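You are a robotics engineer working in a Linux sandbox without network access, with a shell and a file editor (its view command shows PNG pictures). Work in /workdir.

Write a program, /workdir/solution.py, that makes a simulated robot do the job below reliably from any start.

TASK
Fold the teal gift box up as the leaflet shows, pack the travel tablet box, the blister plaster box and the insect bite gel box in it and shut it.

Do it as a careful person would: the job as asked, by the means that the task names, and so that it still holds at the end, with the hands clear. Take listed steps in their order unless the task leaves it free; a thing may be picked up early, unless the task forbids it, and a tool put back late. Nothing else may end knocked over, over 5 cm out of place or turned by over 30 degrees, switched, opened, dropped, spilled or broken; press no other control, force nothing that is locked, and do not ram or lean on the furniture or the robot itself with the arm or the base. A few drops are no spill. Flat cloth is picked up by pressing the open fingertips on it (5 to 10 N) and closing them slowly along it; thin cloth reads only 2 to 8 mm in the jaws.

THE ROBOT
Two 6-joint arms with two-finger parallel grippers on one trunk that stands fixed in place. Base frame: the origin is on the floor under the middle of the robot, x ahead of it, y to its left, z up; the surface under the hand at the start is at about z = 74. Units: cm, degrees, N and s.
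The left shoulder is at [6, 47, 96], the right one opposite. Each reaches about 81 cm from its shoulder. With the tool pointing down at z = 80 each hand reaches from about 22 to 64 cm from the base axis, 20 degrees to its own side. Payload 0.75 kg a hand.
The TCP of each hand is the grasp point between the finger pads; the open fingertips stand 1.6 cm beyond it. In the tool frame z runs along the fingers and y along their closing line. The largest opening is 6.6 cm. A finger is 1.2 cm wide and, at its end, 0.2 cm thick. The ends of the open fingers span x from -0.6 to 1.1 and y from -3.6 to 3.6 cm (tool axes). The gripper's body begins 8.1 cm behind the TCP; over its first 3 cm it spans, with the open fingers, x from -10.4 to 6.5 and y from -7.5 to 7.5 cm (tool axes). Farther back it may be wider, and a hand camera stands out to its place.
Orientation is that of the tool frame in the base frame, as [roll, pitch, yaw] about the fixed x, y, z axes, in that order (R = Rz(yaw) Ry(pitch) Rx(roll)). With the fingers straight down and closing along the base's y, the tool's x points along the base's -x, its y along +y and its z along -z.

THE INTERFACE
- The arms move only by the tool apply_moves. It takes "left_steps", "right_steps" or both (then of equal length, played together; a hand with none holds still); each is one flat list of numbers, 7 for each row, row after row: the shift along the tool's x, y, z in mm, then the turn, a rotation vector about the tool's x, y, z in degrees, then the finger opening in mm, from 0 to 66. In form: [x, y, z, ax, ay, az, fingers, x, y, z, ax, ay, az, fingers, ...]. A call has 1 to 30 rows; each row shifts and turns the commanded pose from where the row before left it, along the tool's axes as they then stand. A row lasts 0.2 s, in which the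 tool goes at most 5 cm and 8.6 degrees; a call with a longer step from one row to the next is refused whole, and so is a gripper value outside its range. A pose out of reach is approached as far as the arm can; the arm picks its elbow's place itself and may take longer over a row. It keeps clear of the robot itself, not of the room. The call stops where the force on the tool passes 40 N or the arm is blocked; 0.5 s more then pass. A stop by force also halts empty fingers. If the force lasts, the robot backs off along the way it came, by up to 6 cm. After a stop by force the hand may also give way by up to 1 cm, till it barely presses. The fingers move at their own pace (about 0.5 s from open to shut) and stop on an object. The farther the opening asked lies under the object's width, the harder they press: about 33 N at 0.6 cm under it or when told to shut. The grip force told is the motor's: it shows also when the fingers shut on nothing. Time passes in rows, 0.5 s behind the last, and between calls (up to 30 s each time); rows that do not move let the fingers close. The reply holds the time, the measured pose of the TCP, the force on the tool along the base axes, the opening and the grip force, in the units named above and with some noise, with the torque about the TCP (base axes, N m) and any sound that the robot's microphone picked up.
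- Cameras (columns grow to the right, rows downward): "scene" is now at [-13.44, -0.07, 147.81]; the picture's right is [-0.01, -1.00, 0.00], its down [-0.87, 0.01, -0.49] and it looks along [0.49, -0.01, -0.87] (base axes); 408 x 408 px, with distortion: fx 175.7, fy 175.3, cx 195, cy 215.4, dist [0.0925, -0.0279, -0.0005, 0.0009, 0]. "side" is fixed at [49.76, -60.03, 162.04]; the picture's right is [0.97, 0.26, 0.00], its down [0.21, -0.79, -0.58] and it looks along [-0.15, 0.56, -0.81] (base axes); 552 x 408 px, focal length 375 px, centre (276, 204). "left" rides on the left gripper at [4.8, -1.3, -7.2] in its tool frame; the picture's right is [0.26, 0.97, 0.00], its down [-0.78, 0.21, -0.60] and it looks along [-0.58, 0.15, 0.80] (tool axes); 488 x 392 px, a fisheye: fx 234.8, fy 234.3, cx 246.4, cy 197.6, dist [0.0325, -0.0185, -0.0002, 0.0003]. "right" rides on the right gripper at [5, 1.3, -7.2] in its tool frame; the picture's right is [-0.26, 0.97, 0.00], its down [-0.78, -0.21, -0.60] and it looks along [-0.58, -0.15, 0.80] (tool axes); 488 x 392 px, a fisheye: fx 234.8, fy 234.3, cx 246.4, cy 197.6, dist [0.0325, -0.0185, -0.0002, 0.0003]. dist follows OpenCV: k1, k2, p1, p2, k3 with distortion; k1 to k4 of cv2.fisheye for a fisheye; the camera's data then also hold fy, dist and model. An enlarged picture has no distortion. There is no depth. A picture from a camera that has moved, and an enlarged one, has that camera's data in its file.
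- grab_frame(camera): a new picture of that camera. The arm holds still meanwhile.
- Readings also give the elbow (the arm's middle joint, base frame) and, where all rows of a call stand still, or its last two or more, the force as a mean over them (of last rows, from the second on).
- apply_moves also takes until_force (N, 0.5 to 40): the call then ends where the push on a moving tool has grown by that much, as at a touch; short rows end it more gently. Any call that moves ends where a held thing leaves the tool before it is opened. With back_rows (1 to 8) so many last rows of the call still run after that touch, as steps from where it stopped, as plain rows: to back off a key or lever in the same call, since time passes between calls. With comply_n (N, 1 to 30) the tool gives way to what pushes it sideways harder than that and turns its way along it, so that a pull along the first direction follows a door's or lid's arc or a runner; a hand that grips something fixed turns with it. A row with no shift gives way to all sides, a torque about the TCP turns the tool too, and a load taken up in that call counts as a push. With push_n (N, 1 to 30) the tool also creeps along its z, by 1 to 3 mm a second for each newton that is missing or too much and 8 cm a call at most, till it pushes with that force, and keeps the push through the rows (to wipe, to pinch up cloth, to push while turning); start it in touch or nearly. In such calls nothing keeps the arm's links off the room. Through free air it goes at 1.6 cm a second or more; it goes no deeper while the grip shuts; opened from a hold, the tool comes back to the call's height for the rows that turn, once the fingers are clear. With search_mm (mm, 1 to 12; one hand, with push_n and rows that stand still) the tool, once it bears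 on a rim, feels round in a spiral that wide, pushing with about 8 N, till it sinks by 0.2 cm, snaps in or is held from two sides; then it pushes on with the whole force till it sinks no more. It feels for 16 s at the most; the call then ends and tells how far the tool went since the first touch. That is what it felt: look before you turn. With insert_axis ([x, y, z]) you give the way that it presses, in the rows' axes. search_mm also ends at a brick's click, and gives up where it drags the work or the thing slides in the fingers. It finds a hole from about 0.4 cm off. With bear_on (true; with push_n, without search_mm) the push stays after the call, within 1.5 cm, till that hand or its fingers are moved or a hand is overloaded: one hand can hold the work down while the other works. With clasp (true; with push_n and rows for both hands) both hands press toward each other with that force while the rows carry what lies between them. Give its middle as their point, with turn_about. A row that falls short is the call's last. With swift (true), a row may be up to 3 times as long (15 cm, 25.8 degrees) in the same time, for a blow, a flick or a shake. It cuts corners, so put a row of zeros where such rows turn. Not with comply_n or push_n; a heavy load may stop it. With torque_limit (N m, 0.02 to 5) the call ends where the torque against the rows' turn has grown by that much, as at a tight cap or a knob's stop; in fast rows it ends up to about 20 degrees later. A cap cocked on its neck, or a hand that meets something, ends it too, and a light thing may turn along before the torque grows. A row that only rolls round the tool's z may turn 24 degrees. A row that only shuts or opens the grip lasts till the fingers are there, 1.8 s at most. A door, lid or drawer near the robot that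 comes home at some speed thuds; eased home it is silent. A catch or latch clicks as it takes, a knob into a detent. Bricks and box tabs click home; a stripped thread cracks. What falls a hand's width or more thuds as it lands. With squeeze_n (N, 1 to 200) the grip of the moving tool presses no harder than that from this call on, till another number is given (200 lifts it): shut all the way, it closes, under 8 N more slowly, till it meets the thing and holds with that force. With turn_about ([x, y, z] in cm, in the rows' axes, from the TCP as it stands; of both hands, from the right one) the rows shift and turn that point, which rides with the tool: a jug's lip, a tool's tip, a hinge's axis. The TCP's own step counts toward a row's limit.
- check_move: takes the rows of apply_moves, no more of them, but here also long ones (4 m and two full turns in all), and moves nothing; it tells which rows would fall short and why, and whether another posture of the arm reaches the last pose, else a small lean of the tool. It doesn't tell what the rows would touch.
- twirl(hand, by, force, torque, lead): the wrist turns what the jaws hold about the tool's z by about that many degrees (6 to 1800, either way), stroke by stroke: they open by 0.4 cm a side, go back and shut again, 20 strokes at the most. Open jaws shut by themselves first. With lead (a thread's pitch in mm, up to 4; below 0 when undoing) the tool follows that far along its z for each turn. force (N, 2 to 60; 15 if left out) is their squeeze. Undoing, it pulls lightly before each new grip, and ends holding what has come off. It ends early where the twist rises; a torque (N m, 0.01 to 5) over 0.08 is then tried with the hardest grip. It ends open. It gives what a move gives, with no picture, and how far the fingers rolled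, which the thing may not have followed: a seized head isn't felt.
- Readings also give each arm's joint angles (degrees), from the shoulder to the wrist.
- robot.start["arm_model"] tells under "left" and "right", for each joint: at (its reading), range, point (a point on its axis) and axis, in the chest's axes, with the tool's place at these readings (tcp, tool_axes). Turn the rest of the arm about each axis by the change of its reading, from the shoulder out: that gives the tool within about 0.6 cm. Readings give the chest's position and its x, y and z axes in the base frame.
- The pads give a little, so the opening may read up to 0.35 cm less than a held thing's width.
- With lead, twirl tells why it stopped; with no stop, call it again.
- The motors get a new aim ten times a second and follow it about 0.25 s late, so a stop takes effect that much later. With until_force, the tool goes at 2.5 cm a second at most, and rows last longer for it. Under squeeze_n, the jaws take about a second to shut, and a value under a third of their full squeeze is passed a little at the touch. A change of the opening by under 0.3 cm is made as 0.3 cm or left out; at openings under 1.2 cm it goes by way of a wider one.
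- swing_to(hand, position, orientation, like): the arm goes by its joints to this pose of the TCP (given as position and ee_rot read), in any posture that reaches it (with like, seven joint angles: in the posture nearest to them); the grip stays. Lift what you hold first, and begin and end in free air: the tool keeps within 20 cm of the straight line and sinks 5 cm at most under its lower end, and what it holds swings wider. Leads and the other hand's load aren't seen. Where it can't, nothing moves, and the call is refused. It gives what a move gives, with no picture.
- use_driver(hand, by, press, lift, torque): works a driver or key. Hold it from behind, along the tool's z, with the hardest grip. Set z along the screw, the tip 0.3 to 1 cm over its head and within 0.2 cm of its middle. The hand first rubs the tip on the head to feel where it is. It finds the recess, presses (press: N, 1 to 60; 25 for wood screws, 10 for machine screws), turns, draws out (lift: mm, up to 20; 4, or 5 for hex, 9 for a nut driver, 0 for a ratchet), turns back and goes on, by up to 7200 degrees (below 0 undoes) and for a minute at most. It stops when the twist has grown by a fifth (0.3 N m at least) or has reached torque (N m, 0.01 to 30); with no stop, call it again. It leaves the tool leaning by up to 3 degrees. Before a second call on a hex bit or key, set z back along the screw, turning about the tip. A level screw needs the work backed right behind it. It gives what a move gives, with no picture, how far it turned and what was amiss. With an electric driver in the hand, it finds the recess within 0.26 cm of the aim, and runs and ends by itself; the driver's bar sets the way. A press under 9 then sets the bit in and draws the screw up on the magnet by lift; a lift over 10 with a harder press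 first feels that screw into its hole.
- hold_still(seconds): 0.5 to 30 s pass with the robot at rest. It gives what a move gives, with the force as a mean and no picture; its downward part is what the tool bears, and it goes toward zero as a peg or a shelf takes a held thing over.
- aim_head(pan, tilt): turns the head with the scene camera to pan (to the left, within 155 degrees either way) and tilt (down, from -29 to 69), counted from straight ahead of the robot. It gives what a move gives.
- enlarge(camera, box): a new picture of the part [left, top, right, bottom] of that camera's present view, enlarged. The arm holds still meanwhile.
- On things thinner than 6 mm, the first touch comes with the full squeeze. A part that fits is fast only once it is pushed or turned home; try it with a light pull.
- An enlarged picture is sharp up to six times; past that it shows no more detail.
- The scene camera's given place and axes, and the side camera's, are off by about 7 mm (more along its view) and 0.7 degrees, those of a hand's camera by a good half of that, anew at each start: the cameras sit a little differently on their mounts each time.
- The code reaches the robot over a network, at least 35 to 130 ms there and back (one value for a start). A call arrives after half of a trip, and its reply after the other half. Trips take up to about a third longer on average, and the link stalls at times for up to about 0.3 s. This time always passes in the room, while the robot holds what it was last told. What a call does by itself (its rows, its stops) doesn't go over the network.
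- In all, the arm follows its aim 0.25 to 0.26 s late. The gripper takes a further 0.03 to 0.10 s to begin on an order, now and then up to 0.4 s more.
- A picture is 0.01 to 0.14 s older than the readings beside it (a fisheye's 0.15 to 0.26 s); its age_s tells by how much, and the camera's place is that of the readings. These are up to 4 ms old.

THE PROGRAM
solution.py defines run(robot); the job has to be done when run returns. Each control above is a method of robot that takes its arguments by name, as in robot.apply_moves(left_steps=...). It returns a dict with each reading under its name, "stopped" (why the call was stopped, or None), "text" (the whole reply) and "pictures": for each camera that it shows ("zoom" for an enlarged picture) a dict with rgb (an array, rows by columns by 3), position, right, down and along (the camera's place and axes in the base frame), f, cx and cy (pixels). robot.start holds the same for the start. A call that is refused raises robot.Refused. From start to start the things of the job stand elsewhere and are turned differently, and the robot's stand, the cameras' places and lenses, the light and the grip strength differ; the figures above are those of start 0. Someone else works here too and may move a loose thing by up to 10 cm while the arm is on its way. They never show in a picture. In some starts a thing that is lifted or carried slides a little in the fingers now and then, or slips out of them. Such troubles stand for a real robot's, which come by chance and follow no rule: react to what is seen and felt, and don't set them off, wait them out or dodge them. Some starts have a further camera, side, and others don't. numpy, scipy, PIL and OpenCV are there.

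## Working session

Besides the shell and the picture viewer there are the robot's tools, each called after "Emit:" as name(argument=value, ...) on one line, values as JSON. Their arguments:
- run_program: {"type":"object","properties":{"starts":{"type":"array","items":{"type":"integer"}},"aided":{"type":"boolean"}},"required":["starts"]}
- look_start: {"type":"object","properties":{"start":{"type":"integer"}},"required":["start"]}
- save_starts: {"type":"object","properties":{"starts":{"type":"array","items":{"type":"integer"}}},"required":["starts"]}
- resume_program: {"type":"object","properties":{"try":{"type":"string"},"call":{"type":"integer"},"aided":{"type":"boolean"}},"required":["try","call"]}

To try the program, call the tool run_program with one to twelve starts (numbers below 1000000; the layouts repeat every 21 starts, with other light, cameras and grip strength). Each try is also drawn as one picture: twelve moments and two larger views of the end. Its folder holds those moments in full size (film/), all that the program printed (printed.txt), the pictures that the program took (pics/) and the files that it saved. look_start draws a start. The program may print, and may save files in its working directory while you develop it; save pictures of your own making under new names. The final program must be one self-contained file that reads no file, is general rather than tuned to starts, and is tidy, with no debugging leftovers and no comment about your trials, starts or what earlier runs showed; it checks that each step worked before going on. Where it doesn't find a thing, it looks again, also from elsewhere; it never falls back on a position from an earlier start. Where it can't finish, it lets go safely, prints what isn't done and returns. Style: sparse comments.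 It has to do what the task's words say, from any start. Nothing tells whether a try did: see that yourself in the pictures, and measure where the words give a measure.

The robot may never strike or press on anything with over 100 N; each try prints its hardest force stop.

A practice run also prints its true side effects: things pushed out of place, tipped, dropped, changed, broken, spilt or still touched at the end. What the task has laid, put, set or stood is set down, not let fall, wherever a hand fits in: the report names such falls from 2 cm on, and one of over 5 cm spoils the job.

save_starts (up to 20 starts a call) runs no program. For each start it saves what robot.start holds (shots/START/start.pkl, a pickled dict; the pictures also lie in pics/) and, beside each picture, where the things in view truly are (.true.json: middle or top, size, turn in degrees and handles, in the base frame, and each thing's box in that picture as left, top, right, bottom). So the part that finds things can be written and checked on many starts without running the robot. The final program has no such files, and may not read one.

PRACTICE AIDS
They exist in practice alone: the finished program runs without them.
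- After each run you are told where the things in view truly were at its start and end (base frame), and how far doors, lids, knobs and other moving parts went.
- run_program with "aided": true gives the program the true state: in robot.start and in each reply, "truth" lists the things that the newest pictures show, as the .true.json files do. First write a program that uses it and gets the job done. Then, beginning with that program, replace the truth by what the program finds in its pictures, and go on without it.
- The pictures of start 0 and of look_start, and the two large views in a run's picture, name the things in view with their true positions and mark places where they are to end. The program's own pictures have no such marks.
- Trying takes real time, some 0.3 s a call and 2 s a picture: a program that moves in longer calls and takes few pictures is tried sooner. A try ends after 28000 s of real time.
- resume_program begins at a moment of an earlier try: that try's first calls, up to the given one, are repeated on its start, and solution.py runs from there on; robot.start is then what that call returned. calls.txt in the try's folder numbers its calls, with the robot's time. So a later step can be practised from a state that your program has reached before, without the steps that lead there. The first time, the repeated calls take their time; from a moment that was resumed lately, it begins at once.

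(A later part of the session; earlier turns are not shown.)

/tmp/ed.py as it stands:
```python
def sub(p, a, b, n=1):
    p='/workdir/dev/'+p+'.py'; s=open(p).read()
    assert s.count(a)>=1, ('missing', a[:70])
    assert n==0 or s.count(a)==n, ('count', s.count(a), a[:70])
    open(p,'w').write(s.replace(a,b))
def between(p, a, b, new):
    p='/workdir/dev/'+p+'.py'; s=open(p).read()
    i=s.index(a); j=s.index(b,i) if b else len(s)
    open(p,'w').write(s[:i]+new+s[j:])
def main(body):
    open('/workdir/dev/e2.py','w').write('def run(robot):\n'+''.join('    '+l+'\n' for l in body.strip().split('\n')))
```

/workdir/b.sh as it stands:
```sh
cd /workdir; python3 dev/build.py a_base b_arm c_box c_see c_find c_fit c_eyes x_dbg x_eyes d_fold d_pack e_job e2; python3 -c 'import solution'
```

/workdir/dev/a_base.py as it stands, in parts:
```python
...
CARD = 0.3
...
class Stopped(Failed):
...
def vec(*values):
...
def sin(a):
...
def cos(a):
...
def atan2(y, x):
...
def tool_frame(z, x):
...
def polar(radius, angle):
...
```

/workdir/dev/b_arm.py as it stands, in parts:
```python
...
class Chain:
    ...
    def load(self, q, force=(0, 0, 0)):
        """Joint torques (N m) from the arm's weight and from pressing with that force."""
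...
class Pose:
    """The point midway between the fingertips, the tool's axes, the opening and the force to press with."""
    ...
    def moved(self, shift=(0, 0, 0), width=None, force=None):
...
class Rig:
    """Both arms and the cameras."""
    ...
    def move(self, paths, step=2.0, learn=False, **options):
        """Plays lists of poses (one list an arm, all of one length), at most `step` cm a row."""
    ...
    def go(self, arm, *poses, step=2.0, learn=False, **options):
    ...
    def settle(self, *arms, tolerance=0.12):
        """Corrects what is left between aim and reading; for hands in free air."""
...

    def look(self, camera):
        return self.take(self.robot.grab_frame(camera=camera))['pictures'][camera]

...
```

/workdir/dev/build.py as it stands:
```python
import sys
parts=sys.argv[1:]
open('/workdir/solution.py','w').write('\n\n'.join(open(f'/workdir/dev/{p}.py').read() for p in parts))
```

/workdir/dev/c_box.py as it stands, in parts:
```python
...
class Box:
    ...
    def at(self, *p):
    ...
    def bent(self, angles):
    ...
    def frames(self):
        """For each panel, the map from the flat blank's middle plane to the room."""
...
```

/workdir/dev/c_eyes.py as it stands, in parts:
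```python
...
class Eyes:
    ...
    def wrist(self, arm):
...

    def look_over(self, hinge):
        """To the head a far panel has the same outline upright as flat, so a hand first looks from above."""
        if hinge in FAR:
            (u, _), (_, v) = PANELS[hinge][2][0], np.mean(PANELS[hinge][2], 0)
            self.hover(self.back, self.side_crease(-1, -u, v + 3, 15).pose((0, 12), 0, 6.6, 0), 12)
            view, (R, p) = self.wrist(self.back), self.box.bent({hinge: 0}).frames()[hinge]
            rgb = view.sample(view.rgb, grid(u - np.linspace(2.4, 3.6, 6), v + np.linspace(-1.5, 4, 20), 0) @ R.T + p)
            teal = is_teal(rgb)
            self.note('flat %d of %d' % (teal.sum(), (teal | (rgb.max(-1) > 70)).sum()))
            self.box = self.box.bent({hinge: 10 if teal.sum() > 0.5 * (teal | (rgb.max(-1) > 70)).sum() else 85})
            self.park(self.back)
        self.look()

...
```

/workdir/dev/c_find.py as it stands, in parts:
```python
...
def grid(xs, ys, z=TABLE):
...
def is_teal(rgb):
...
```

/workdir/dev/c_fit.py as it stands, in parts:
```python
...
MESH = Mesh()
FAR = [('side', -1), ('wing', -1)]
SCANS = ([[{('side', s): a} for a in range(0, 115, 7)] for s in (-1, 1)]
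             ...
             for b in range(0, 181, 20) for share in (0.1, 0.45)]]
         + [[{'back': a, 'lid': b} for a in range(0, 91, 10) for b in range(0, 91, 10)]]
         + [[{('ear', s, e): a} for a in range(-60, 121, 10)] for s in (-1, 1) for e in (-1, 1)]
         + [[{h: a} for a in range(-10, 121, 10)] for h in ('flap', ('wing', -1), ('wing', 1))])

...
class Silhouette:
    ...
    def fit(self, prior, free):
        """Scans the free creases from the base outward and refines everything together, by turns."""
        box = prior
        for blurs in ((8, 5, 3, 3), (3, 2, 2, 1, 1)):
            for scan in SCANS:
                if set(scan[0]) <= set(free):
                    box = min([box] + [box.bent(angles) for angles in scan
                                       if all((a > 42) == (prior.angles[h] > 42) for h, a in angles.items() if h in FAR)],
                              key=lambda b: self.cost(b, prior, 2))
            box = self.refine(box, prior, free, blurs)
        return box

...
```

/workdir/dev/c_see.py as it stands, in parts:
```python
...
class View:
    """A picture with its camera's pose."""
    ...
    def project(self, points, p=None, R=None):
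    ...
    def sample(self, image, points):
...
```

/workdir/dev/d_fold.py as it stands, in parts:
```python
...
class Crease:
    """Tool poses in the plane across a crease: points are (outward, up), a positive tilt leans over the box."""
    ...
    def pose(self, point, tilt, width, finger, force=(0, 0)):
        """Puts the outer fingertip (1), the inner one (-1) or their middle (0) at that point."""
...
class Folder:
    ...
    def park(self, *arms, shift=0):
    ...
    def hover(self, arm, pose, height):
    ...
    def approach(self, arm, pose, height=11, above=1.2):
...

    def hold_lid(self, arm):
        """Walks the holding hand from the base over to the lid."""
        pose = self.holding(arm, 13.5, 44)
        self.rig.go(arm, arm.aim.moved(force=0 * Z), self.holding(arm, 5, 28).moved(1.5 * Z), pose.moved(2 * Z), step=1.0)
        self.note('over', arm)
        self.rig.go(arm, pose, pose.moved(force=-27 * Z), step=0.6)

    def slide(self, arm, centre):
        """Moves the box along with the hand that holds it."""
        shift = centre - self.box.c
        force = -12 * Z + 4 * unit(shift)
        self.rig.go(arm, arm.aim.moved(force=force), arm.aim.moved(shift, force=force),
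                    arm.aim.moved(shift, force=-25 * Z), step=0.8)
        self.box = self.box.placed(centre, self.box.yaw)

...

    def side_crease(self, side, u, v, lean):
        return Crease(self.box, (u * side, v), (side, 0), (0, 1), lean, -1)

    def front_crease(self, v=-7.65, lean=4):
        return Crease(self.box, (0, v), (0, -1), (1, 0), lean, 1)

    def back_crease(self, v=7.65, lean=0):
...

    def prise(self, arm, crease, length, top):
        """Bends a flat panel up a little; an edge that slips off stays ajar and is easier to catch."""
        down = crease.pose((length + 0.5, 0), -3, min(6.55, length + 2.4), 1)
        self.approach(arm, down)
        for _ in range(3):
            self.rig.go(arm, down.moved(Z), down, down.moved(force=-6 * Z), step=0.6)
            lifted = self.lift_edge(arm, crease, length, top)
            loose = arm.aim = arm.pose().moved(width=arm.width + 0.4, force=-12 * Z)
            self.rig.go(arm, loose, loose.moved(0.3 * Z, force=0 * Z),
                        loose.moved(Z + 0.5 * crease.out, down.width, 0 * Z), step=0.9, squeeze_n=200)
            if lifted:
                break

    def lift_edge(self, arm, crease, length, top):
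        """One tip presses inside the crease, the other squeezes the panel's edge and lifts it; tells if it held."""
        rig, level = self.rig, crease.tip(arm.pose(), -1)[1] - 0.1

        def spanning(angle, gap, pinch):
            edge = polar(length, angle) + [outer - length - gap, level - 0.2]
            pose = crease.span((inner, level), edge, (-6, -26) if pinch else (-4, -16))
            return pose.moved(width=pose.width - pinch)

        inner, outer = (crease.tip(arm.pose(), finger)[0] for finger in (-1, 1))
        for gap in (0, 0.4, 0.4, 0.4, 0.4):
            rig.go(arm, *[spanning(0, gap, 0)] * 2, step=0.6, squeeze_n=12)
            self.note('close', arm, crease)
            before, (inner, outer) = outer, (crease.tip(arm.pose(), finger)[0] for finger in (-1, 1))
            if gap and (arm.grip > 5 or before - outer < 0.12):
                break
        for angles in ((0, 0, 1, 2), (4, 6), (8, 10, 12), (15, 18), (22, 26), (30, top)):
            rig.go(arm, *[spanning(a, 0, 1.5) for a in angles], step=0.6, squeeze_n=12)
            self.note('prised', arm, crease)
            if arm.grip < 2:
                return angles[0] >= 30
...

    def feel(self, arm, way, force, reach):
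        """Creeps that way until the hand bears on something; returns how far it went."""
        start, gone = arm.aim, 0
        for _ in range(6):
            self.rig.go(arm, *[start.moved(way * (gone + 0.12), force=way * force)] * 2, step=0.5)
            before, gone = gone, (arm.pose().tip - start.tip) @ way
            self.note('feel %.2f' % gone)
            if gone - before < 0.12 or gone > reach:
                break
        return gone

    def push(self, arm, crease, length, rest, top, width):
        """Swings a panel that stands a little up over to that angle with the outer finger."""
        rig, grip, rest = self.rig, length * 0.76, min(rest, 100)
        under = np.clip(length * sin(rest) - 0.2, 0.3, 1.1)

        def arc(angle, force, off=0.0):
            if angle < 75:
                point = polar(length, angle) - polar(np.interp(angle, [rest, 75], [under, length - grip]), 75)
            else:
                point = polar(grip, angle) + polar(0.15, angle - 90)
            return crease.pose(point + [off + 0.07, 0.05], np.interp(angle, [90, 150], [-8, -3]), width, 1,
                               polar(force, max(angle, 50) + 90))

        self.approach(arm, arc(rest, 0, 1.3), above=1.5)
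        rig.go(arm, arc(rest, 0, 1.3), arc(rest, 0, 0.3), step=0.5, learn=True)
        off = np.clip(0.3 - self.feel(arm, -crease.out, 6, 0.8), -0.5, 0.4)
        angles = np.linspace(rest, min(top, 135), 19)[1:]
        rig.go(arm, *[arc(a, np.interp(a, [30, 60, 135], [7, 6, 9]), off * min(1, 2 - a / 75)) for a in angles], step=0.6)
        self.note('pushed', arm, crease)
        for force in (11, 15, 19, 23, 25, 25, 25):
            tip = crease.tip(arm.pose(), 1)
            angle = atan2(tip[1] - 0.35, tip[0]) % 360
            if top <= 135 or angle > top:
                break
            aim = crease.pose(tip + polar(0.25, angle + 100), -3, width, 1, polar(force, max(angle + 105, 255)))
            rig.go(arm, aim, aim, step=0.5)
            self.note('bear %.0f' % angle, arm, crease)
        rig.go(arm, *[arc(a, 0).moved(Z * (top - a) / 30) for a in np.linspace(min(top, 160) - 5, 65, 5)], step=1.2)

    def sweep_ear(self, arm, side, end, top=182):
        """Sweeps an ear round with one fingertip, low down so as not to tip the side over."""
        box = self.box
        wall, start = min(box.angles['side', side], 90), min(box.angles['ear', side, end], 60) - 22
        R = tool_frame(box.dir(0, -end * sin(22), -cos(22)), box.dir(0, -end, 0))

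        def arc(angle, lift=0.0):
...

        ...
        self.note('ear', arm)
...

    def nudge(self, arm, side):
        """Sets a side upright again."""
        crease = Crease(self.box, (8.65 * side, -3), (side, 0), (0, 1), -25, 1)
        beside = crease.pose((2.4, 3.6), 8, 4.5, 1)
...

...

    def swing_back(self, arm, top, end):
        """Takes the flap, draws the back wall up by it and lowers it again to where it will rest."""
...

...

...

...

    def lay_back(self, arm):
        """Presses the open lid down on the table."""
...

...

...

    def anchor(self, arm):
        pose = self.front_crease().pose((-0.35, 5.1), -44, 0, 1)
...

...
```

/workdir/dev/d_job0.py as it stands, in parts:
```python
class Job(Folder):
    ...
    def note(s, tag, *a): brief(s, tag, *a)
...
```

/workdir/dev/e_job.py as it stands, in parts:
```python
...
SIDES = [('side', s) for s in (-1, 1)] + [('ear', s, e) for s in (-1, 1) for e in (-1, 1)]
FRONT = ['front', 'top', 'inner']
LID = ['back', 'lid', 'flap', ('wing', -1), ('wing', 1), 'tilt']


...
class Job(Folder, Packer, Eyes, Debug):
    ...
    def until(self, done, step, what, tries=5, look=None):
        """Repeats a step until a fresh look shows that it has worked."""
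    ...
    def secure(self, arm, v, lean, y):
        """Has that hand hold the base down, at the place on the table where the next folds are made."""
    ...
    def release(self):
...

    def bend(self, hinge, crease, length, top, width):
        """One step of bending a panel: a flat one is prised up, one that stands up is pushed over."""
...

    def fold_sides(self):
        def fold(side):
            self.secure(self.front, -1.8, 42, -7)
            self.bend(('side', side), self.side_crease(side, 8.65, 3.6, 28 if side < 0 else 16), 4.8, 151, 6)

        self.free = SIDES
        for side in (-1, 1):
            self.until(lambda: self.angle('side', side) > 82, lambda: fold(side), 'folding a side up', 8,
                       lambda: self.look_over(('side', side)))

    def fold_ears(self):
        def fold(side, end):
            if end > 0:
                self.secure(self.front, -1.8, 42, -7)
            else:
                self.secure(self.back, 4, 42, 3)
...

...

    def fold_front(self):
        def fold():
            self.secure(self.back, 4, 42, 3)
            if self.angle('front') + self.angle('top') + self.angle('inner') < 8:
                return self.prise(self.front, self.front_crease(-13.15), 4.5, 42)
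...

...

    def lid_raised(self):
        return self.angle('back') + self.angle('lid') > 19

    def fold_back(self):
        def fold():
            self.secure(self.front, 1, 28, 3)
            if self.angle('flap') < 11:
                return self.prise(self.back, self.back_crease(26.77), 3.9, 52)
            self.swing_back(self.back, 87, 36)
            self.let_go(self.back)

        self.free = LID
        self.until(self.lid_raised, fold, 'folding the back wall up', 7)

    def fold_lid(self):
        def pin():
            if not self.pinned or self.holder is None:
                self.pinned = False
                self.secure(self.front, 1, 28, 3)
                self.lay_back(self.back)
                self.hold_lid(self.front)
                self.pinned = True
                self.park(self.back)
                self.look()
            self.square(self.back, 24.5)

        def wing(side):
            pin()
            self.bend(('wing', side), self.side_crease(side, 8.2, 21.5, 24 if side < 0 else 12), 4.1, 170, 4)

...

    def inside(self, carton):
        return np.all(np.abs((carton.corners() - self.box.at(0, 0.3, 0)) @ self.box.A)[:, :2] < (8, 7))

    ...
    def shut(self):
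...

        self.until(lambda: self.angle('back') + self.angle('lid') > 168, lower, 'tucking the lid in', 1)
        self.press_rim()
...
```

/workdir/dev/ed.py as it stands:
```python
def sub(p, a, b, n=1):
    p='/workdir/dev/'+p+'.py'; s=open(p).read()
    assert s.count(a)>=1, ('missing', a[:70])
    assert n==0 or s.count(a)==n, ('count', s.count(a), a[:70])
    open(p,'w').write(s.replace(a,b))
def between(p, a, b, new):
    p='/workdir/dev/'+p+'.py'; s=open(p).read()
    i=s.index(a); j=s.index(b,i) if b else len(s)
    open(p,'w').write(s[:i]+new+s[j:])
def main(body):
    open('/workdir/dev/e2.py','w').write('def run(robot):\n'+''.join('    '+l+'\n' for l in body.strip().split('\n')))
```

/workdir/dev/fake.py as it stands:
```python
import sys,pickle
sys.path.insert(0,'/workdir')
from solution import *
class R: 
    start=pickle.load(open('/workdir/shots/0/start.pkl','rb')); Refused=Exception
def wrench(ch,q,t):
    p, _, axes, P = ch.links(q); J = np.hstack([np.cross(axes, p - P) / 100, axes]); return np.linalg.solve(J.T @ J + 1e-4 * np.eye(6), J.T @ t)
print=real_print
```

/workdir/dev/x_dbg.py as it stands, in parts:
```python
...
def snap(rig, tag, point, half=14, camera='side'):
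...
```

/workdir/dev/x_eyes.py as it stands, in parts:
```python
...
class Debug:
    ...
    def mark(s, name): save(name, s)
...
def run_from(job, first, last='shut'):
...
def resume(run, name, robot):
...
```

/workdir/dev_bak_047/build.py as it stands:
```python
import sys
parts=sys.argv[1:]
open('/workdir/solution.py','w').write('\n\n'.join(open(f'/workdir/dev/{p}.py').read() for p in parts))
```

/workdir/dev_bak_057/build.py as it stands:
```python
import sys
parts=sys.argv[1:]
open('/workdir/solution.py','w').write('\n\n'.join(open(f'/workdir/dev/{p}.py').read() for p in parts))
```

View /workdir/runs/065_start0/film.png

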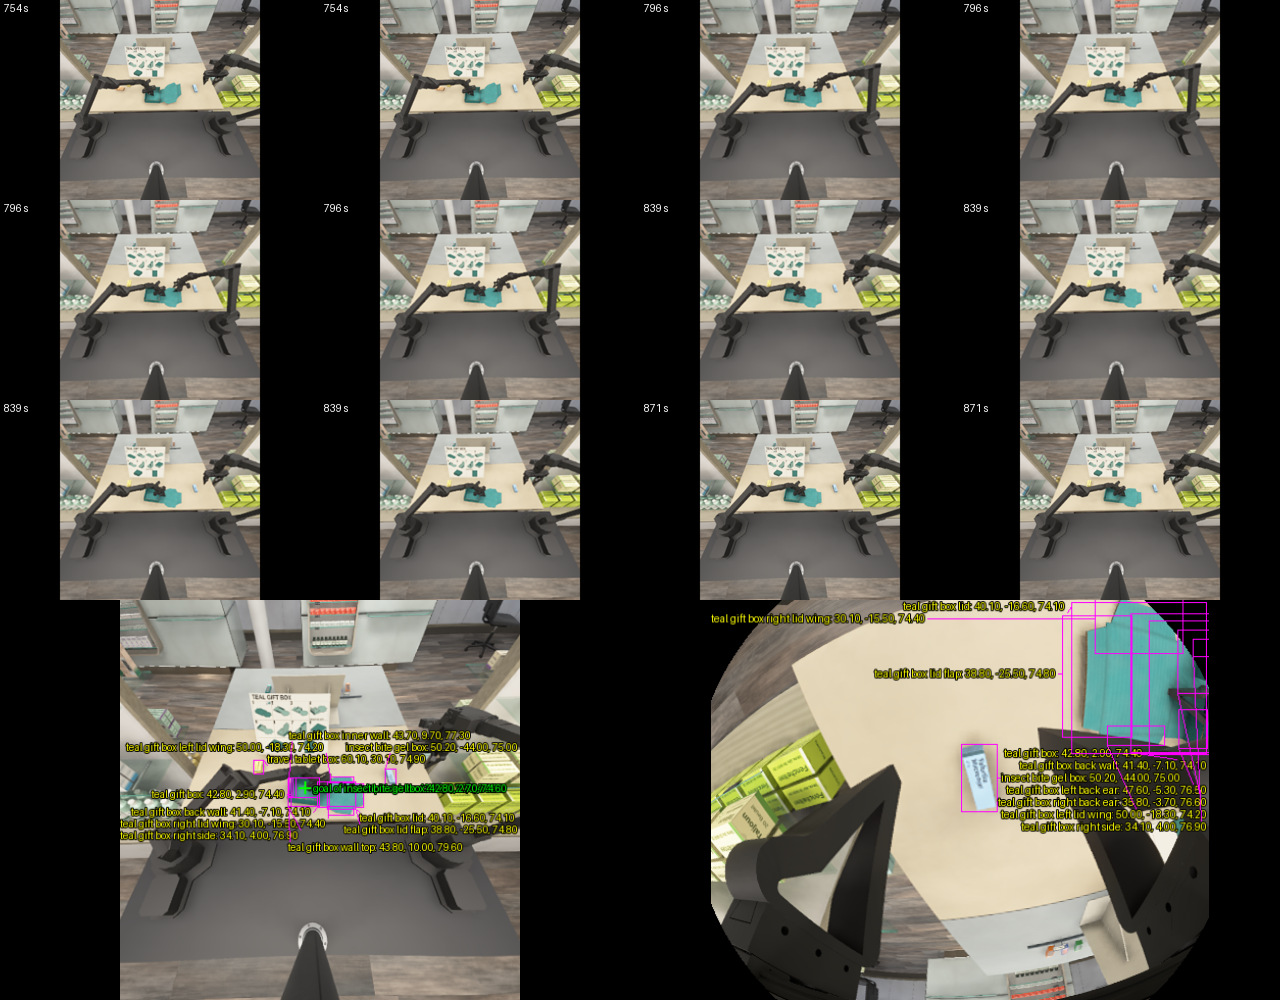

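```bash
cd /workdir/dev; cat > t8.py <<'E'
from fake import *
v=View(R.start['pictures']['side']); rig=Rig(R)
im=cv2.resize(np.ascontiguousarray((255*(v.rgb[...,::-1]/255.)**0.6)).astype(np.uint8),None,fx=3,fy=3,interpolation=cv2.INTER_CUBIC)
for a in rig.arms.values():
    p,Rm=a.reading
    for pt in [(0,0,0),(-10.4,0,-8.1),(-10.4,0,-11.1),(-15,0,-14),(-20,0,-14),(6.5,0,-8.1),(0,0,-20)]:
        uv=v.project(np.array([p+Rm@vec(*pt)]))[0]*3+1
        cv2.circle(im,tuple(int(x) for x in uv),4,(0,0,255),-1)
cv2.imwrite('../v/a.png',im[100:900,100:1100])
E
python3 t8.py
```

```text
(no output)
```

View /workdir/v/a.png

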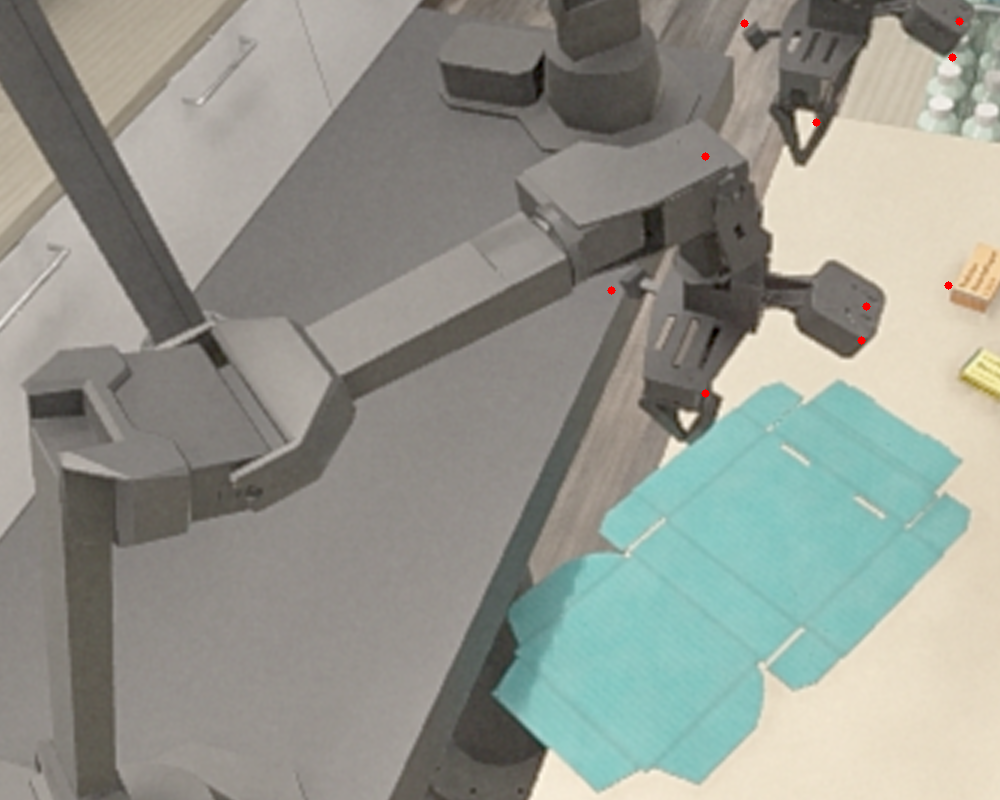

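```bash
cd /workdir/dev; cat > p_tmp.py <<'E'
from ed import *
sub('d_fold', '    def lay_back(', '''    def at_wing(self, side, raised, point, turn, width):
        """A hand that points down the lid from its end; the point is (outward, off the lid) from the wing's crease."""
        R, p = self.box.bent({'back': self.box.angles['back'] + raised}).frames()['lid']
        return Pose(R @ vec(side * (8.2 + point[0]), 22.9, point[1]) + p,
                    tool_frame(-R @ Y, R @ vec(side * cos(turn), 0, sin(turn))), width)

    def come_along(self, arm, pose):
        ready = pose.moved(-4 * pose.R[:, 2])
        self.hover(arm, pose.moved(-9 * pose.R[:, 2]), 12)
        self.rig.go(arm, ready, learn=True)
        self.rig.settle(arm)
        self.rig.go(arm, pose, step=0.8, learn=True)

    def twist_wing(self, arm, side):
        """Pinches the wing's end and turns it up about its crease."""
        rig, angles = self.rig, self.box.angles
        rest, lift = min(angles['wing', side], 45), max(0, 37 - angles['back'] - angles['lid'])

        def pinch(angle, width):
            return self.at_wing(side, lift * np.clip((angle - rest) / 40, 0, 1), polar(3.0, angle), angle, width)

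        self.come_along(arm, pinch(rest, 4.5))
        self.note('at', arm)
        rig.go(arm, *[pinch(rest, 0)] * 4, step=0.5)
        self.note('pinched %.1f' % arm.width, arm)
        for a in (20, 45, 70, 95, 115, 135):
            rig.go(arm, pinch(a - 11, 0), pinch(a, 0))
            self.note('twist %d %.1f' % (a, arm.width), arm)
        snap(rig, 'twist', self.box.at(0, 20, 8))
        rig.go(arm, *[pinch(a, 0) for a in np.linspace(135, 70, 5)])
        self.note('back %.1f' % arm.width, arm)
        loose = self.at_wing(side, 0, polar(3.2, 70), 70, 2.5)
        rig.go(arm, arm.aim.moved(width=2.5), loose, loose.moved(-9 * loose.R[:, 2] + 4 * Z))

    def crimp_wing(self, arm, side):
        """Squeezes the wing flat on to the lid, with one finger under the lid."""
        rig, rest = self.rig, np.clip(self.box.angles['wing', side], 55, 75)

        def span(under, over, raised, pinch=0):
            gap = over - under
            return self.at_wing(side, raised, (under + over) / 2, atan2(gap[1], gap[0]) + 90, np.linalg.norm(gap) - pinch)

        def folded(angle, pinch=0):
            under = vec(np.interp(angle, [60, 90, 130], [-2.2, -4.2, -3.4]), -0.15)
            return span(under, polar(np.interp(angle, [90, 150], [3.9, 3.5]), angle) + polar(0.2, angle - 90), 4, pinch)

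        edge = polar(3.9, rest)
        under, over = vec(edge[0] - 4.2, -1.2), edge + [1.1, -1.05]
        self.come_along(arm, span(under, over, 0))
        self.note('at', arm)
        snap(rig, 'at', self.box.at(0, 20, 8))
        rig.go(arm, span(under + [0, 1.05], over + [0, 1.05], 4), folded(rest), step=0.8)
        self.note('lifted', arm)
        for a in (90, 105, 120, 140, 160):
            rig.go(arm, folded(a), step=0.8)
            self.note('fold %d %.1f g=%.0f' % (a, arm.width, arm.grip), arm)
        rig.go(arm, *[folded(172, 0.5)] * 3, step=0.6)
        self.note('crimped %.1f' % arm.width, arm)
        snap(rig, 'crimp', self.box.at(0, 20, 8))
        loose = span(vec(-1.5, -1), vec(0.2, 5.3), 0)
        rig.go(arm, folded(130), folded(100, -0.4), loose, loose.moved(-9 * loose.R[:, 2]), step=1.2)

    def lay_back(''')
main('''
job = load('062_start0/fold_back', robot); job.look()
for side in (-1, 1):
    job.twist_wing(job.back, side); job.note('done')
    job.park(job.back); job.box = job.box.bent({('wing', side): 65}); job.look()
    job.crimp_wing(job.back, side); job.note('done')
    job.park(job.back); job.look()
job.mark('wings')
''')
E
python3 p_tmp.py; sh ../b.sh
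```

```text
(no output)
```

Emit:
resume_program(try="062_start0", call=374, aided=true)

```text
start 0: the program ran to its end; ended at 923 s after 78 calls; force stops 0; side effects: travel box is still touched; picture: runs/066_start0/film.png
truly, at the start (base frame, cm): teal gift box middle [38.7, 1.0, 74.1], turned 152.0 degrees; travel tablet box middle [56.6, 23.7, 74.9], turned -24.0 degrees; teal gift box inside top [38.7, 0.9, 74.3], turned 152.0 degrees; blister plaster box middle [52.3, 39.0, 74.8], turned 78.0 degrees; insect bite gel box middle [39.5, -39.9, 75.0], turned -15.0 degrees; teal gift box back wall middle [34.1, -7.9, 74.1], turned to -0.0 degrees (shut 90.0, open 0.0); teal gift box lid middle [29.6, -16.3, 74.1], turned to -0.0 degrees (shut 90.0, open 0.0); teal gift box left back ear middle [43.9, -13.0, 74.1], turned to 0.0 degrees (shut 90.0, open 0.0); teal gift box right front ear middle [33.7, 15.2, 74.1], turned to -0.0 degrees (shut 90.0, open 0.0); teal gift box right back ear middle [24.3, -2.7, 74.1], turned to 0.0 degrees (shut 90.0, open 0.0); teal gift box left lid wing middle [38.3, -21.3, 74.1], turned to 0.0 degrees (shut 90.0, open 0.0); teal gift box right lid wing middle [20.6, -11.9, 74.1], turned to 0.0 degrees (shut 90.0, open 0.0); teal gift box left side middle [48.5, -4.1, 74.1], turned to 0.0 degrees (shut 90.0, open 0.0); teal gift box inner wall middle [46.0, 14.8, 74.1], turned to -0.0 degrees (shut 90.0, open 0.0); teal gift box right side middle [28.9, 6.2, 74.1], turned to 0.0 degrees (shut 90.0, open 0.0); teal gift box wall top middle [44.7, 12.4, 74.1], turned to -0.0 degrees (shut 90.0, open 0.0)
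truly, at the end (base frame, cm): teal gift box middle [42.2, 2.6, 74.1], turned 175.0 degrees; travel tablet box middle [60.1, 30.1, 74.9], turned 0.0 degrees; teal gift box inside top [42.1, 2.4, 74.3], turned 175.0 degrees; blister plaster box middle [52.3, 39.0, 74.8], turned 78.0 degrees; insect bite gel box middle [50.2, -44.0, 75.0], turned 0.0 degrees; teal gift box inner wall middle [42.7, 9.5, 76.7], turned to 99.3 degrees (shut 90.0, open 0.0); teal gift box front wall middle [42.8, 10.2, 76.6], turned to 89.5 degrees (shut 90.0, open 0.0); teal gift box left side middle [50.8, 1.9, 76.6], turned to 88.8 degrees (shut 90.0, open 0.0); teal gift box wall top middle [42.8, 9.9, 79.0], turned to 79.7 degrees (shut 90.0, open 0.0); teal gift box left back ear middle [47.5, -5.2, 76.6], turned to 90.3 degrees (shut 90.0, open 0.0); teal gift box left front ear middle [48.5, 9.4, 76.6], turned to 89.6 degrees (shut 90.0, open 0.0); teal gift box right side middle [33.5, 3.3, 76.6], turned to 88.7 degrees (shut 90.0, open 0.0); teal gift box back wall middle [41.4, -7.1, 75.4], turned to 31.5 degrees (shut 90.0, open 0.0); teal gift box right back ear middle [35.6, -4.3, 76.6], turned to 88.2 degrees (shut 90.0, open 0.0); teal gift box lid middle [40.7, -15.2, 80.4], turned to -0.0 degrees (shut 90.0, open 0.0); teal gift box left lid wing middle [48.8, -15.2, 82.1], turned to 94.9 degrees (shut 90.0, open 0.0)
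truly, parts that move: teal gift box back wall turns from 90 (shut) to 0 (open) degrees: -0 at the start, -0 to 43.7 on the way, 31.5 at the end; teal gift box lid turns from 90 (shut) to 0 (open) degrees: -0 at the start, -16 to 4.3 on the way, -0 at the end; teal gift box left back ear turns from 90 (shut) to 0 (open) degrees: 0 at the start, 0 to 90.3 on the way, 90.3 at the end; teal gift box right front ear turns from 90 (shut) to 0 (open) degrees: -0 at the start, -0 to -0 on the way, -0 at the end; teal gift box right back ear turns from 90 (shut) to 0 (open) degrees: 0 at the start, 0 to 88.2 on the way, 88.2 at the end; teal gift box left lid wing turns from 90 (shut) to 0 (open) degrees: 0 at the start, -0.6 to 172 on the way, 94.9 at the end; teal gift box right lid wing turns from 90 (shut) to 0 (open) degrees: 0 at the start, 0 to 172 on the way, 101 at the end; teal gift box left side turns from 90 (shut) to 0 (open) degrees: 0 at the start, 0 to 88.9 on the way, 88.8 at the end
```

```bash
cd /workdir; cat runs/066_start0/log.txt | cut -c1-170
```

```text
look30  
at       BW=30 FL=19 F=[-13  -4   6] e=[ 0.01 -0.04  0.05]
pinched 0.2 lw=-1 F=[-5  0  3] e=[-0.01 -0.06  0.04]
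twist 20 0.2 BW=34 lw=18 F=[ 0 -2 -7] e=[-0.08  0.03 -0.03]
twist 45 0.2 BW=36 FL=14 lw=44 F=[15  3 -6] e=[-0.11  0.05 -0.08]
twist 70 0.2 BW=37 FL=-0 lw=68 F=[12  2 -7] e=[-0.21  0.04 -0.04]
twist 95 0.2 FL=-14 lw=94 F=[17  3 -6] e=[-0.24  0.05 -0.05]
twist 115 0.2 BW=40 FL=-24 LID=-6 lw=112 F=[16  4 -7] e=[-0.4   0.19 -0.09]
twist 135 0.3 BW=44 FL=-20 LID=-16 lw=127 F=[ 16   4 -11] e=[-0.6   0.54 -0.57]
back 0.2 BW=41 FL=-4 lw=70 F=[-12  -5   2] e=[ 0.    0.24 -0.04]
done     BW=30 lw=68
look31 BW=24/30 LID=3/-4 FL=-4 w-=62/68 
at       FL=-3 F=[-12  -4   6] e=[ 0.04 -0.    0.02]
lifted   BW=36 LID=-2 F=[14  2 -8] e=[-0.1  -0.05  0.1 ]
fold 90 5.9 g=1 FL=-2 lw=91 F=[16  3 -7] e=[-0.23  0.04  0.04]
fold 105 5.0 g=0 FL=-0 lw=106 F=[12  3 -8] e=[-0.32  0.07  0.14]
fold 120 3.9 g=1 BW=34 lw=117 box[-0.0 0.1 -1.4] F=[16  2 -8] e=[-0.36  0.09  0.22]
fold 140 2.7 g=1 BW=32 FL=2 lw=133 box[-0.0 0.1 -1.6] F=[9 1 4] e=[-0.46  0.16  0.08]
fold 160 1.6 g=2 lw=155 box[-0.0 0.1 -2.0] F=[5 2 4] e=[-0.39  0.06  0.25]
crimped 0.6 lw=172 box[0.0 0.1 -1.9] F=[4 2 4] e=[-0.33  0.13  0.16]
done     BW=31 lw=95 box[0.0 0.1 -1.9]
look32 BW=21/31 LID=10/-2 FL=-0 w-=92/95 mv[-0.0 0.1 -1.5] 
at        F=[-7 -4  7] e=[ 0.06  0.03 -0.12]
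pinched 0.2 BW=27 rw=2 F=[-2 -1  0] e=[-0.07 -0.09  0.04]
twist 20 0.2 BW=29 rw=17 F=[-7 -5 -4] e=[-0.04 -0.11  0.11]
twist 45 0.2 BW=31 rw=42 F=[-3 -5 -5] e=[ 0.09 -0.08  0.06]
twist 70 0.2 rw=68 F=[-10  -8   8] e=[ 0.05 -0.09  0.1 ]
twist 95 0.2 BW=32 FL=-11 LID=4 rw=93 F=[-11  -7   7] e=[ 0.05 -0.17  0.24]
twist 115 0.2 BW=34 FL=-23 LID=0 rw=112 F=[-9 -7  7] e=[ 0.12 -0.02  0.13]
twist 135 0.2 BW=39 FL=-21 LID=-10 rw=128 box[-0.3 -0.3 -1.9] F=[-14  -8   4] e=[ 0.54 -0.04 -0.29]
back 0.2 BW=36 FL=-4 rw=70 box[-0.3 -0.2 -0.9] F=[ 8  6 -8] e=[-0.2   0.14 -0.32]
done     BW=31 rw=68 box[-0.3 -0.2 -0.9]
look33 BW=30 LID=-1 FL=-6 w-=97 
at       FL=-3 F=[-8 -5  6] e=[-0.08  0.01 -0.  ]
lifted   BW=36 LID=-0 F=[-9 -3  3] e=[-0.04 -0.05 -0.07]
fold 90 5.9 g=0 rw=88 F=[-11  -5   5] e=[ 0.19 -0.13  0.17]
fold 105 5.0 g=1 BW=36 FL=0 rw=104 F=[-12  -4   4] e=[ 0.27 -0.13  0.02]
fold 120 4.1 g=0 BW=35 rw=116 F=[-10  -4   4] e=[ 0.31 -0.12  0.05]
fold 140 2.6 g=2 BW=34 FL=1 rw=136 F=[-11  -5   3] e=[ 0.27 -0.22  0.1 ]
fold 160 1.5 g=3 rw=157 box[-0.1 0.0 1.3] F=[-5 -2  5] e=[ 0.15 -0.19  0.1 ]
crimped 0.6 rw=172 box[-0.1 0.0 1.3] F=[-7 -3  5] e=[ 0.23 -0.05 -0.07]
done     BW=32 rw=101 box[-0.1 0.0 1.3]
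look34 LID=4/-0 FL=4 w+=52 ERR[-0.2 0.1 -0.9] mv[0.1 -0.0 2.2] 
CHECKPOINT wings call 452
```

```bash
cd /workdir; cp -r dev dev_bak_066; cd dev
cat > p_tmp.py <<'E'
from ed import *
between('d_fold', '    def hold_lid(', '    def slide(', '')
between('d_fold', '    def side_crease(', '    def front_crease(', '''    def side_crease(self, side, v, lean, camera=-1):
        return Crease(self.box, (8.65 * side, v), (side, 0), (0, 1), lean, camera)

''')
sub('d_fold', "Crease(self.box, (8.65 * side, -3), (side, 0), (0, 1), -25, 1)", "self.side_crease(side, -3, -25, 1)")
between('d_fold', '    def prise(', '    def feel(', '''    def prise(self, arm, crease, length, top):
        """One tip presses inside a flat crease, the other squeezes the panel's edge and lifts it; returns how far."""
        rig = self.rig
        down = crease.pose((length + 0.5, 0), -3, min(6.55, length + 2.4), 1)
        self.approach(arm, down)
        rig.go(arm, down, down.moved(force=-6 * Z), step=0.4)
        level = crease.tip(arm.pose(), -1)[1] - 0.1

        def spanning(angle, gap, pinch):
            edge = polar(length, angle) + [outer - length - gap, level - 0.2]
            pose = crease.span((inner, level), edge, (-10, -24) if pinch else (-4, -16))
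            return pose.moved(width=pose.width - pinch)

        inner, outer = (crease.tip(arm.pose(), finger)[0] for finger in (-1, 1))
        for gap in (0, 0.4, 0.4, 0.4, 0.4):
            rig.go(arm, *[spanning(0, gap, 0)] * 2, step=0.6, squeeze_n=16)
            before, (inner, outer) = outer, (crease.tip(arm.pose(), finger)[0] for finger in (-1, 1))
            if gap and (arm.grip > 5 or before - outer < 0.12):
                break
        self.note('close', arm, crease)
        lifted = 0
        for angles in ((0, 0, 1, 3, 6, 9, 12), (15, 18, 21), (24, top * 0.85), (top,)):
            rig.go(arm, *[spanning(a, 0, 1.5) for a in angles], step=0.6, squeeze_n=16)
            self.note('prised', arm, crease)
            if arm.grip < 2:
                break
            lifted = angles[-1]
        loose = arm.aim = arm.pose().moved(width=arm.width + 0.4, force=-12 * Z)
        rig.go(arm, loose, loose.moved(0.3 * Z, force=0 * Z), loose.moved(Z + 0.5 * crease.out, force=0 * Z),
               step=0.9, squeeze_n=200)
        return lifted

''')
between('d_fold', '    def push(', '    def sweep_ear(', '''    def push_side(self, arm, side, rest, top=151):
        """Swings a side that stands ajar over with the outer finger, so far that it springs back to upright."""
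        rig, crease = self.rig, self.side_crease(side, 3.6, 28 if side < 0 else 16)
        under = np.clip(4.8 * sin(rest) - 0.2, 0.3, 1.1)

        def arc(angle, force, off=0.0):
            if angle < 75:
                point = polar(4.8, angle) - polar(np.interp(angle, [rest, 75], [under, 1.15]), 75)
            else:
                point = polar(3.65, angle) + polar(0.15, angle - 90)
            return crease.pose(point + [off + 0.07, 0.05], np.interp(angle, [90, 150], [-8, -3]), 6, 1,
                               polar(force, max(angle, 50) + 90))

        self.approach(arm, arc(rest, 0, 1.3), above=1.5)
        rig.go(arm, arc(rest, 0, 1.3), arc(rest, 0, 0.3), step=0.5, learn=True)
        off = np.clip(0.3 - self.feel(arm, -crease.out, 6, 0.8), -0.5, 0.4)
        rig.go(arm, *[arc(a, np.interp(a, [30, 60, 135], [7, 6, 9]), off * min(1, 2 - a / 75))
                      for a in np.linspace(rest, 135, 19)[1:]], step=0.6)
        self.note('pushed', arm, crease)
        for force in (11, 15, 19, 23, 25, 25, 25):
            tip = crease.tip(arm.pose(), 1)
            angle = atan2(tip[1] - 0.35, tip[0]) % 360
            if angle > top:
                break
            aim = crease.pose(tip + polar(0.25, angle + 100), -3, 6, 1, polar(force, max(angle + 105, 255)))
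            rig.go(arm, aim, aim, step=0.5)
        self.note('bear %.0f' % angle, arm, crease)
        rig.go(arm, *[arc(a, 0).moved(Z * (top - a) / 30) for a in np.linspace(top - 5, 65, 5)], step=1.2)

''')
sub('d_fold', "            self.note('feel %.2f' % gone)\n", "")
sub('d_fold', "        return gone\n", "        self.note('feel %.2f' % gone)\n        return gone\n")
between('d_fold', '    def swing_back(', '    def at_wing(', '''    def expect_card(self, arm, layers=1):
        if not 0.25 * layers - 0.17 < arm.width < 1.3:
            raise Stopped('the card is not in the jaws')

    def swing_back(self, arm):
        """Takes the flap, draws the back wall up by it and lowers it again to where it will rest."""
        rig, start, flap = self.rig, self.box.angles['back'], np.clip(self.box.angles['flap'], 17, 70)

        def pinch(slope, width, pull=0):
            tilt = min(max(flap, 42) - 90 + slope, 18)
            point = polar(19.12, slope) + polar(2.2, tilt + 90 if slope > start else slope + flap) + [0, 0.15]
            crease = self.back_crease(lean=np.interp(slope, [35, 88], [0, 30]))
            return crease.pose(point, tilt, width, 0, polar(pull, slope + 20))

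        ready = pinch(start, 2.2 if flap < 35 else 4)
        self.approach(arm, ready.moved(-3 * ready.R[:, 2]), above=0.3)
        rig.go(arm, ready, *[pinch(start, 0)] * 3, step=0.5)
        self.note('pinched %.2f' % arm.width, arm)
        self.expect_card(arm)
        rig.go(arm, *[pinch(a, 0, 9) for a in np.linspace(start + 4, 87, 10)], step=1.2)
        self.note('lifted', arm)
        rig.go(arm, *[pinch(a, 0, 3) for a in np.linspace(87, 36, 7)], step=1.5)
        self.note('lowered', arm)
        self.let_go(arm)

    def let_go(self, arm):
        loose = arm.aim.moved(width=2.2, force=0 * Z)
        self.rig.go(arm, loose, loose, loose.moved(-4 * loose.R[:, 2]))

''')
between('d_fold', '    def twist_wing(', '    def anchor(', '''    def twist_wing(self, arm, side):
        """Pinches a wing's end and turns it up about its crease."""
        rig, rest, lift = self.rig, self.box.angles['wing', side], max(0, 37 - self.box.angles['back'])

        def pinch(angle, width):
            return self.at_wing(side, lift * min((angle - rest) / 40, 1), polar(3.0, angle), angle, width)

        self.come_along(arm, pinch(rest, 5))
        rig.go(arm, *[pinch(rest, 0)] * 4, step=0.5)
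        self.note('pinched %.2f' % arm.width, arm)
        self.expect_card(arm)
        self.box = self.box.bent({('wing', side): 25})
        rig.go(arm, *[pinch(a, 0) for a in np.linspace(rest, 122, 10)])
        self.note('twisted %.2f' % arm.width, arm)
        self.expect_card(arm)
        self.box = self.box.bent({('wing', side): 63})
        loose = self.at_wing(side, 0, polar(3.2, 65), 65, 2.5)
        rig.go(arm, *[pinch(a, 0) for a in (110, 95, 80, 65)], pinch(65, 2.5), loose,
               loose.moved(-9 * loose.R[:, 2] + 4 * Z))

    def crimp_wing(self, arm, side):
        """Squeezes a raised wing flat on to the lid, with one finger under the lid."""
        rig, rest = self.rig, self.box.angles['wing', side]

        def span(under, over, raised):
            gap = over - under
            return self.at_wing(side, raised, (under + over) / 2, atan2(gap[1], gap[0]) + 90, np.linalg.norm(gap))

        def folded(angle):
            under = vec(np.interp(angle, [60, 90, 130], [-2.2, -4.2, -3.4]), -0.15)
            return span(under, polar(np.interp(angle, [90, 150], [3.9, 3.5]), angle) + polar(0.2, angle - 90), 4)

        edge = polar(3.9, rest)
        under, over = vec(edge[0] - 4.2, -0.15), edge + [1.1, 0]
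        self.come_along(arm, span(under, over, -4))
        rig.go(arm, span(under, over, 4), *[folded(a) for a in (rest, 90, 105, 120, 140, 160)],
               *[folded(172).moved(width=0)] * 3, step=0.8)
        self.note('crimped %.2f' % arm.width, arm)
        if 0.36 < arm.width < 1.3:
            self.box = self.box.bent({('wing', side): 97})
        loose = span(vec(-1.5, -1), vec(0.2, 5.3), 0)
        rig.go(arm, folded(130), folded(100).moved(width=5.8), loose, loose.moved(-9 * loose.R[:, 2]), step=1.2)

    def twist_flap(self, arm):
        """Pinches the flap and bends it a little past square, so that it keeps some spring to hold the lid."""
        rig, slope, rest = self.rig, self.box.angles['back'], self.box.angles['flap']

        def pinch(angle, width, lead=0):
            wall = slope - np.interp(angle, [50, 100], [0, slope - 20])
            point = polar(19.12, wall) + polar(1.9, wall + angle) + [0, 0.15]
            return self.back_crease().pose(point, wall + angle + lead - 90, width, 0)

        self.come_along(arm, pinch(rest, 5))
        rig.go(arm, *[pinch(rest, 0)] * 4, step=0.5)
        self.note('pinched %.2f' % arm.width, arm)
        self.expect_card(arm)
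        rig.go(arm, *[pinch(a, 0, 8) for a in np.linspace(rest, 99, 8)])
        self.note('twisted %.2f' % arm.width, arm)
        rig.go(arm, *[pinch(a, 0) for a in (90, 70, 50)])
        self.let_go(arm)

''')
sub('d_fold', "    def expect_card(self, arm, layers=1):\n        if not 0.25 * layers - 0.17 < arm.width < 1.3:", "    def expect_card(self, arm):\n        if not 0.08 < arm.width < 1.3:")
sub('c_fit', "FAR = [('side', -1), ('wing', -1)]", "FAR = 'side', -1")
sub('c_fit', "+ [[{'back': a, 'lid': b} for a in range(0, 91, 10) for b in range(0, 91, 10)]]", "+ [[{'back': a} for a in range(0, 61, 5)]]\n         + [[{'back': a, 'lid': b} for a in range(0, 91, 10) for b in range(0, 91, 10)]]")
sub('c_fit', "+ [[{h: a} for a in range(-10, 121, 10)] for h in ('flap', ('wing', -1), ('wing', 1))])", "+ [[{'flap': a} for a in range(-10, 121, 10)]])")
sub('c_fit', "if all((a > 42) == (prior.angles[h] > 42) for h, a in angles.items() if h in FAR)],", "if FAR not in angles or (angles[FAR] > 42) == (prior.angles[FAR] > 42)],")
between('c_eyes', '    def look_over(', '    def look(', '''    def look_over(self):
        """To the head the far side has the same outline upright as flat, so a hand first looks from above."""
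        self.hover(self.back, self.side_crease(-1, 3, 15).pose((0, 12), 0, 6.6, 0), 12)
        view = self.wrist(self.back)
        points = grid(np.linspace(-11, -12.2, 6), np.linspace(-1.5, 4, 20), CARD)
        rgb = view.sample(view.rgb, points @ self.box.A.T + self.box.c)
        teal = is_teal(rgb)
        self.box = self.box.bent({FAR: 10 if teal.sum() > 0.5 * (teal | (rgb.max(-1) > 70)).sum() else 85})
        self.park(self.back)
        self.look()

''')
sub('e_job', "LID = ['back', 'lid', 'flap', ('wing', -1), ('wing', 1), 'tilt']\n", "")
between('e_job', '    def bend(', '    def fold_ears(', '''    def fold_sides(self):
        def fold(side):
            self.secure(self.front, -1.8, 42, -7)
            rest = self.angle('side', side)
            if rest < 18:
                rest = 0.58 * (self.prise(self.back, self.side_crease(side, -0.5, 30), 4.8, 32) - 10)
            if rest > 6:
                self.push_side(self.back, side, rest)

        self.free = SIDES
        for side in (-1, 1):
            self.until(lambda: self.angle('side', side) > 82, lambda: fold(side), 'folding a side up', 8,
                       self.look_over if side < 0 else self.look)

''')
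between('e_job', "            if self.angle('front') + self.angle('top')", "            for side in (-1, 1):\n                if self.angle('side', side) < 80", '''            flat = self.angle('front') + self.angle('top') + self.angle('inner') < 14
            if flat and self.prise(self.front, self.front_crease(-13.15), 4.5, 44) < 30:
                return
''')
between('e_job', '    def lid_raised(', '    def inside(', '''    def fold_back(self):
        def fold():
            self.secure(self.front, 1, 28, 3)
            if self.angle('flap') < 12 and self.angle('back') < 4:
                self.prise(self.back, self.back_crease(26.77), 3.9, 52)
            else:
                self.swing_back(self.back)

        self.free = ['back', 'flap']
        self.until(lambda: self.angle('back') > 22, fold, 'folding the back wall up', 8)

    def fold_lid(self):
        def bend(hinge, angle, move, *side):
            def step():
                self.secure(self.front, 1, 28, 3)
                move(self.back, *side)

            self.until(lambda: self.angle(hinge) > angle, step, 'bending the wings and the flap of the lid')

        for side in (-1, 1):
            bend(('wing', side), 50, self.twist_wing, side)
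            bend(('wing', side), 90, self.crimp_wing, side)
        bend('flap', 36, self.twist_flap)
        self.release()

''')
sub('e_job', "        self.until(lambda: self.angle('back') + self.angle('lid') > 168", "        self.free = ['back', 'lid', 'flap']\n        self.until(lambda: self.angle('back') + self.angle('lid') > 168")
main('''
job = resume('060', 'centre_blank', robot); run_from(job, 'fold_sides', 'pack')
''')
E
python3 p_tmp.py; sh ../b.sh
```

```text
(no output)
```

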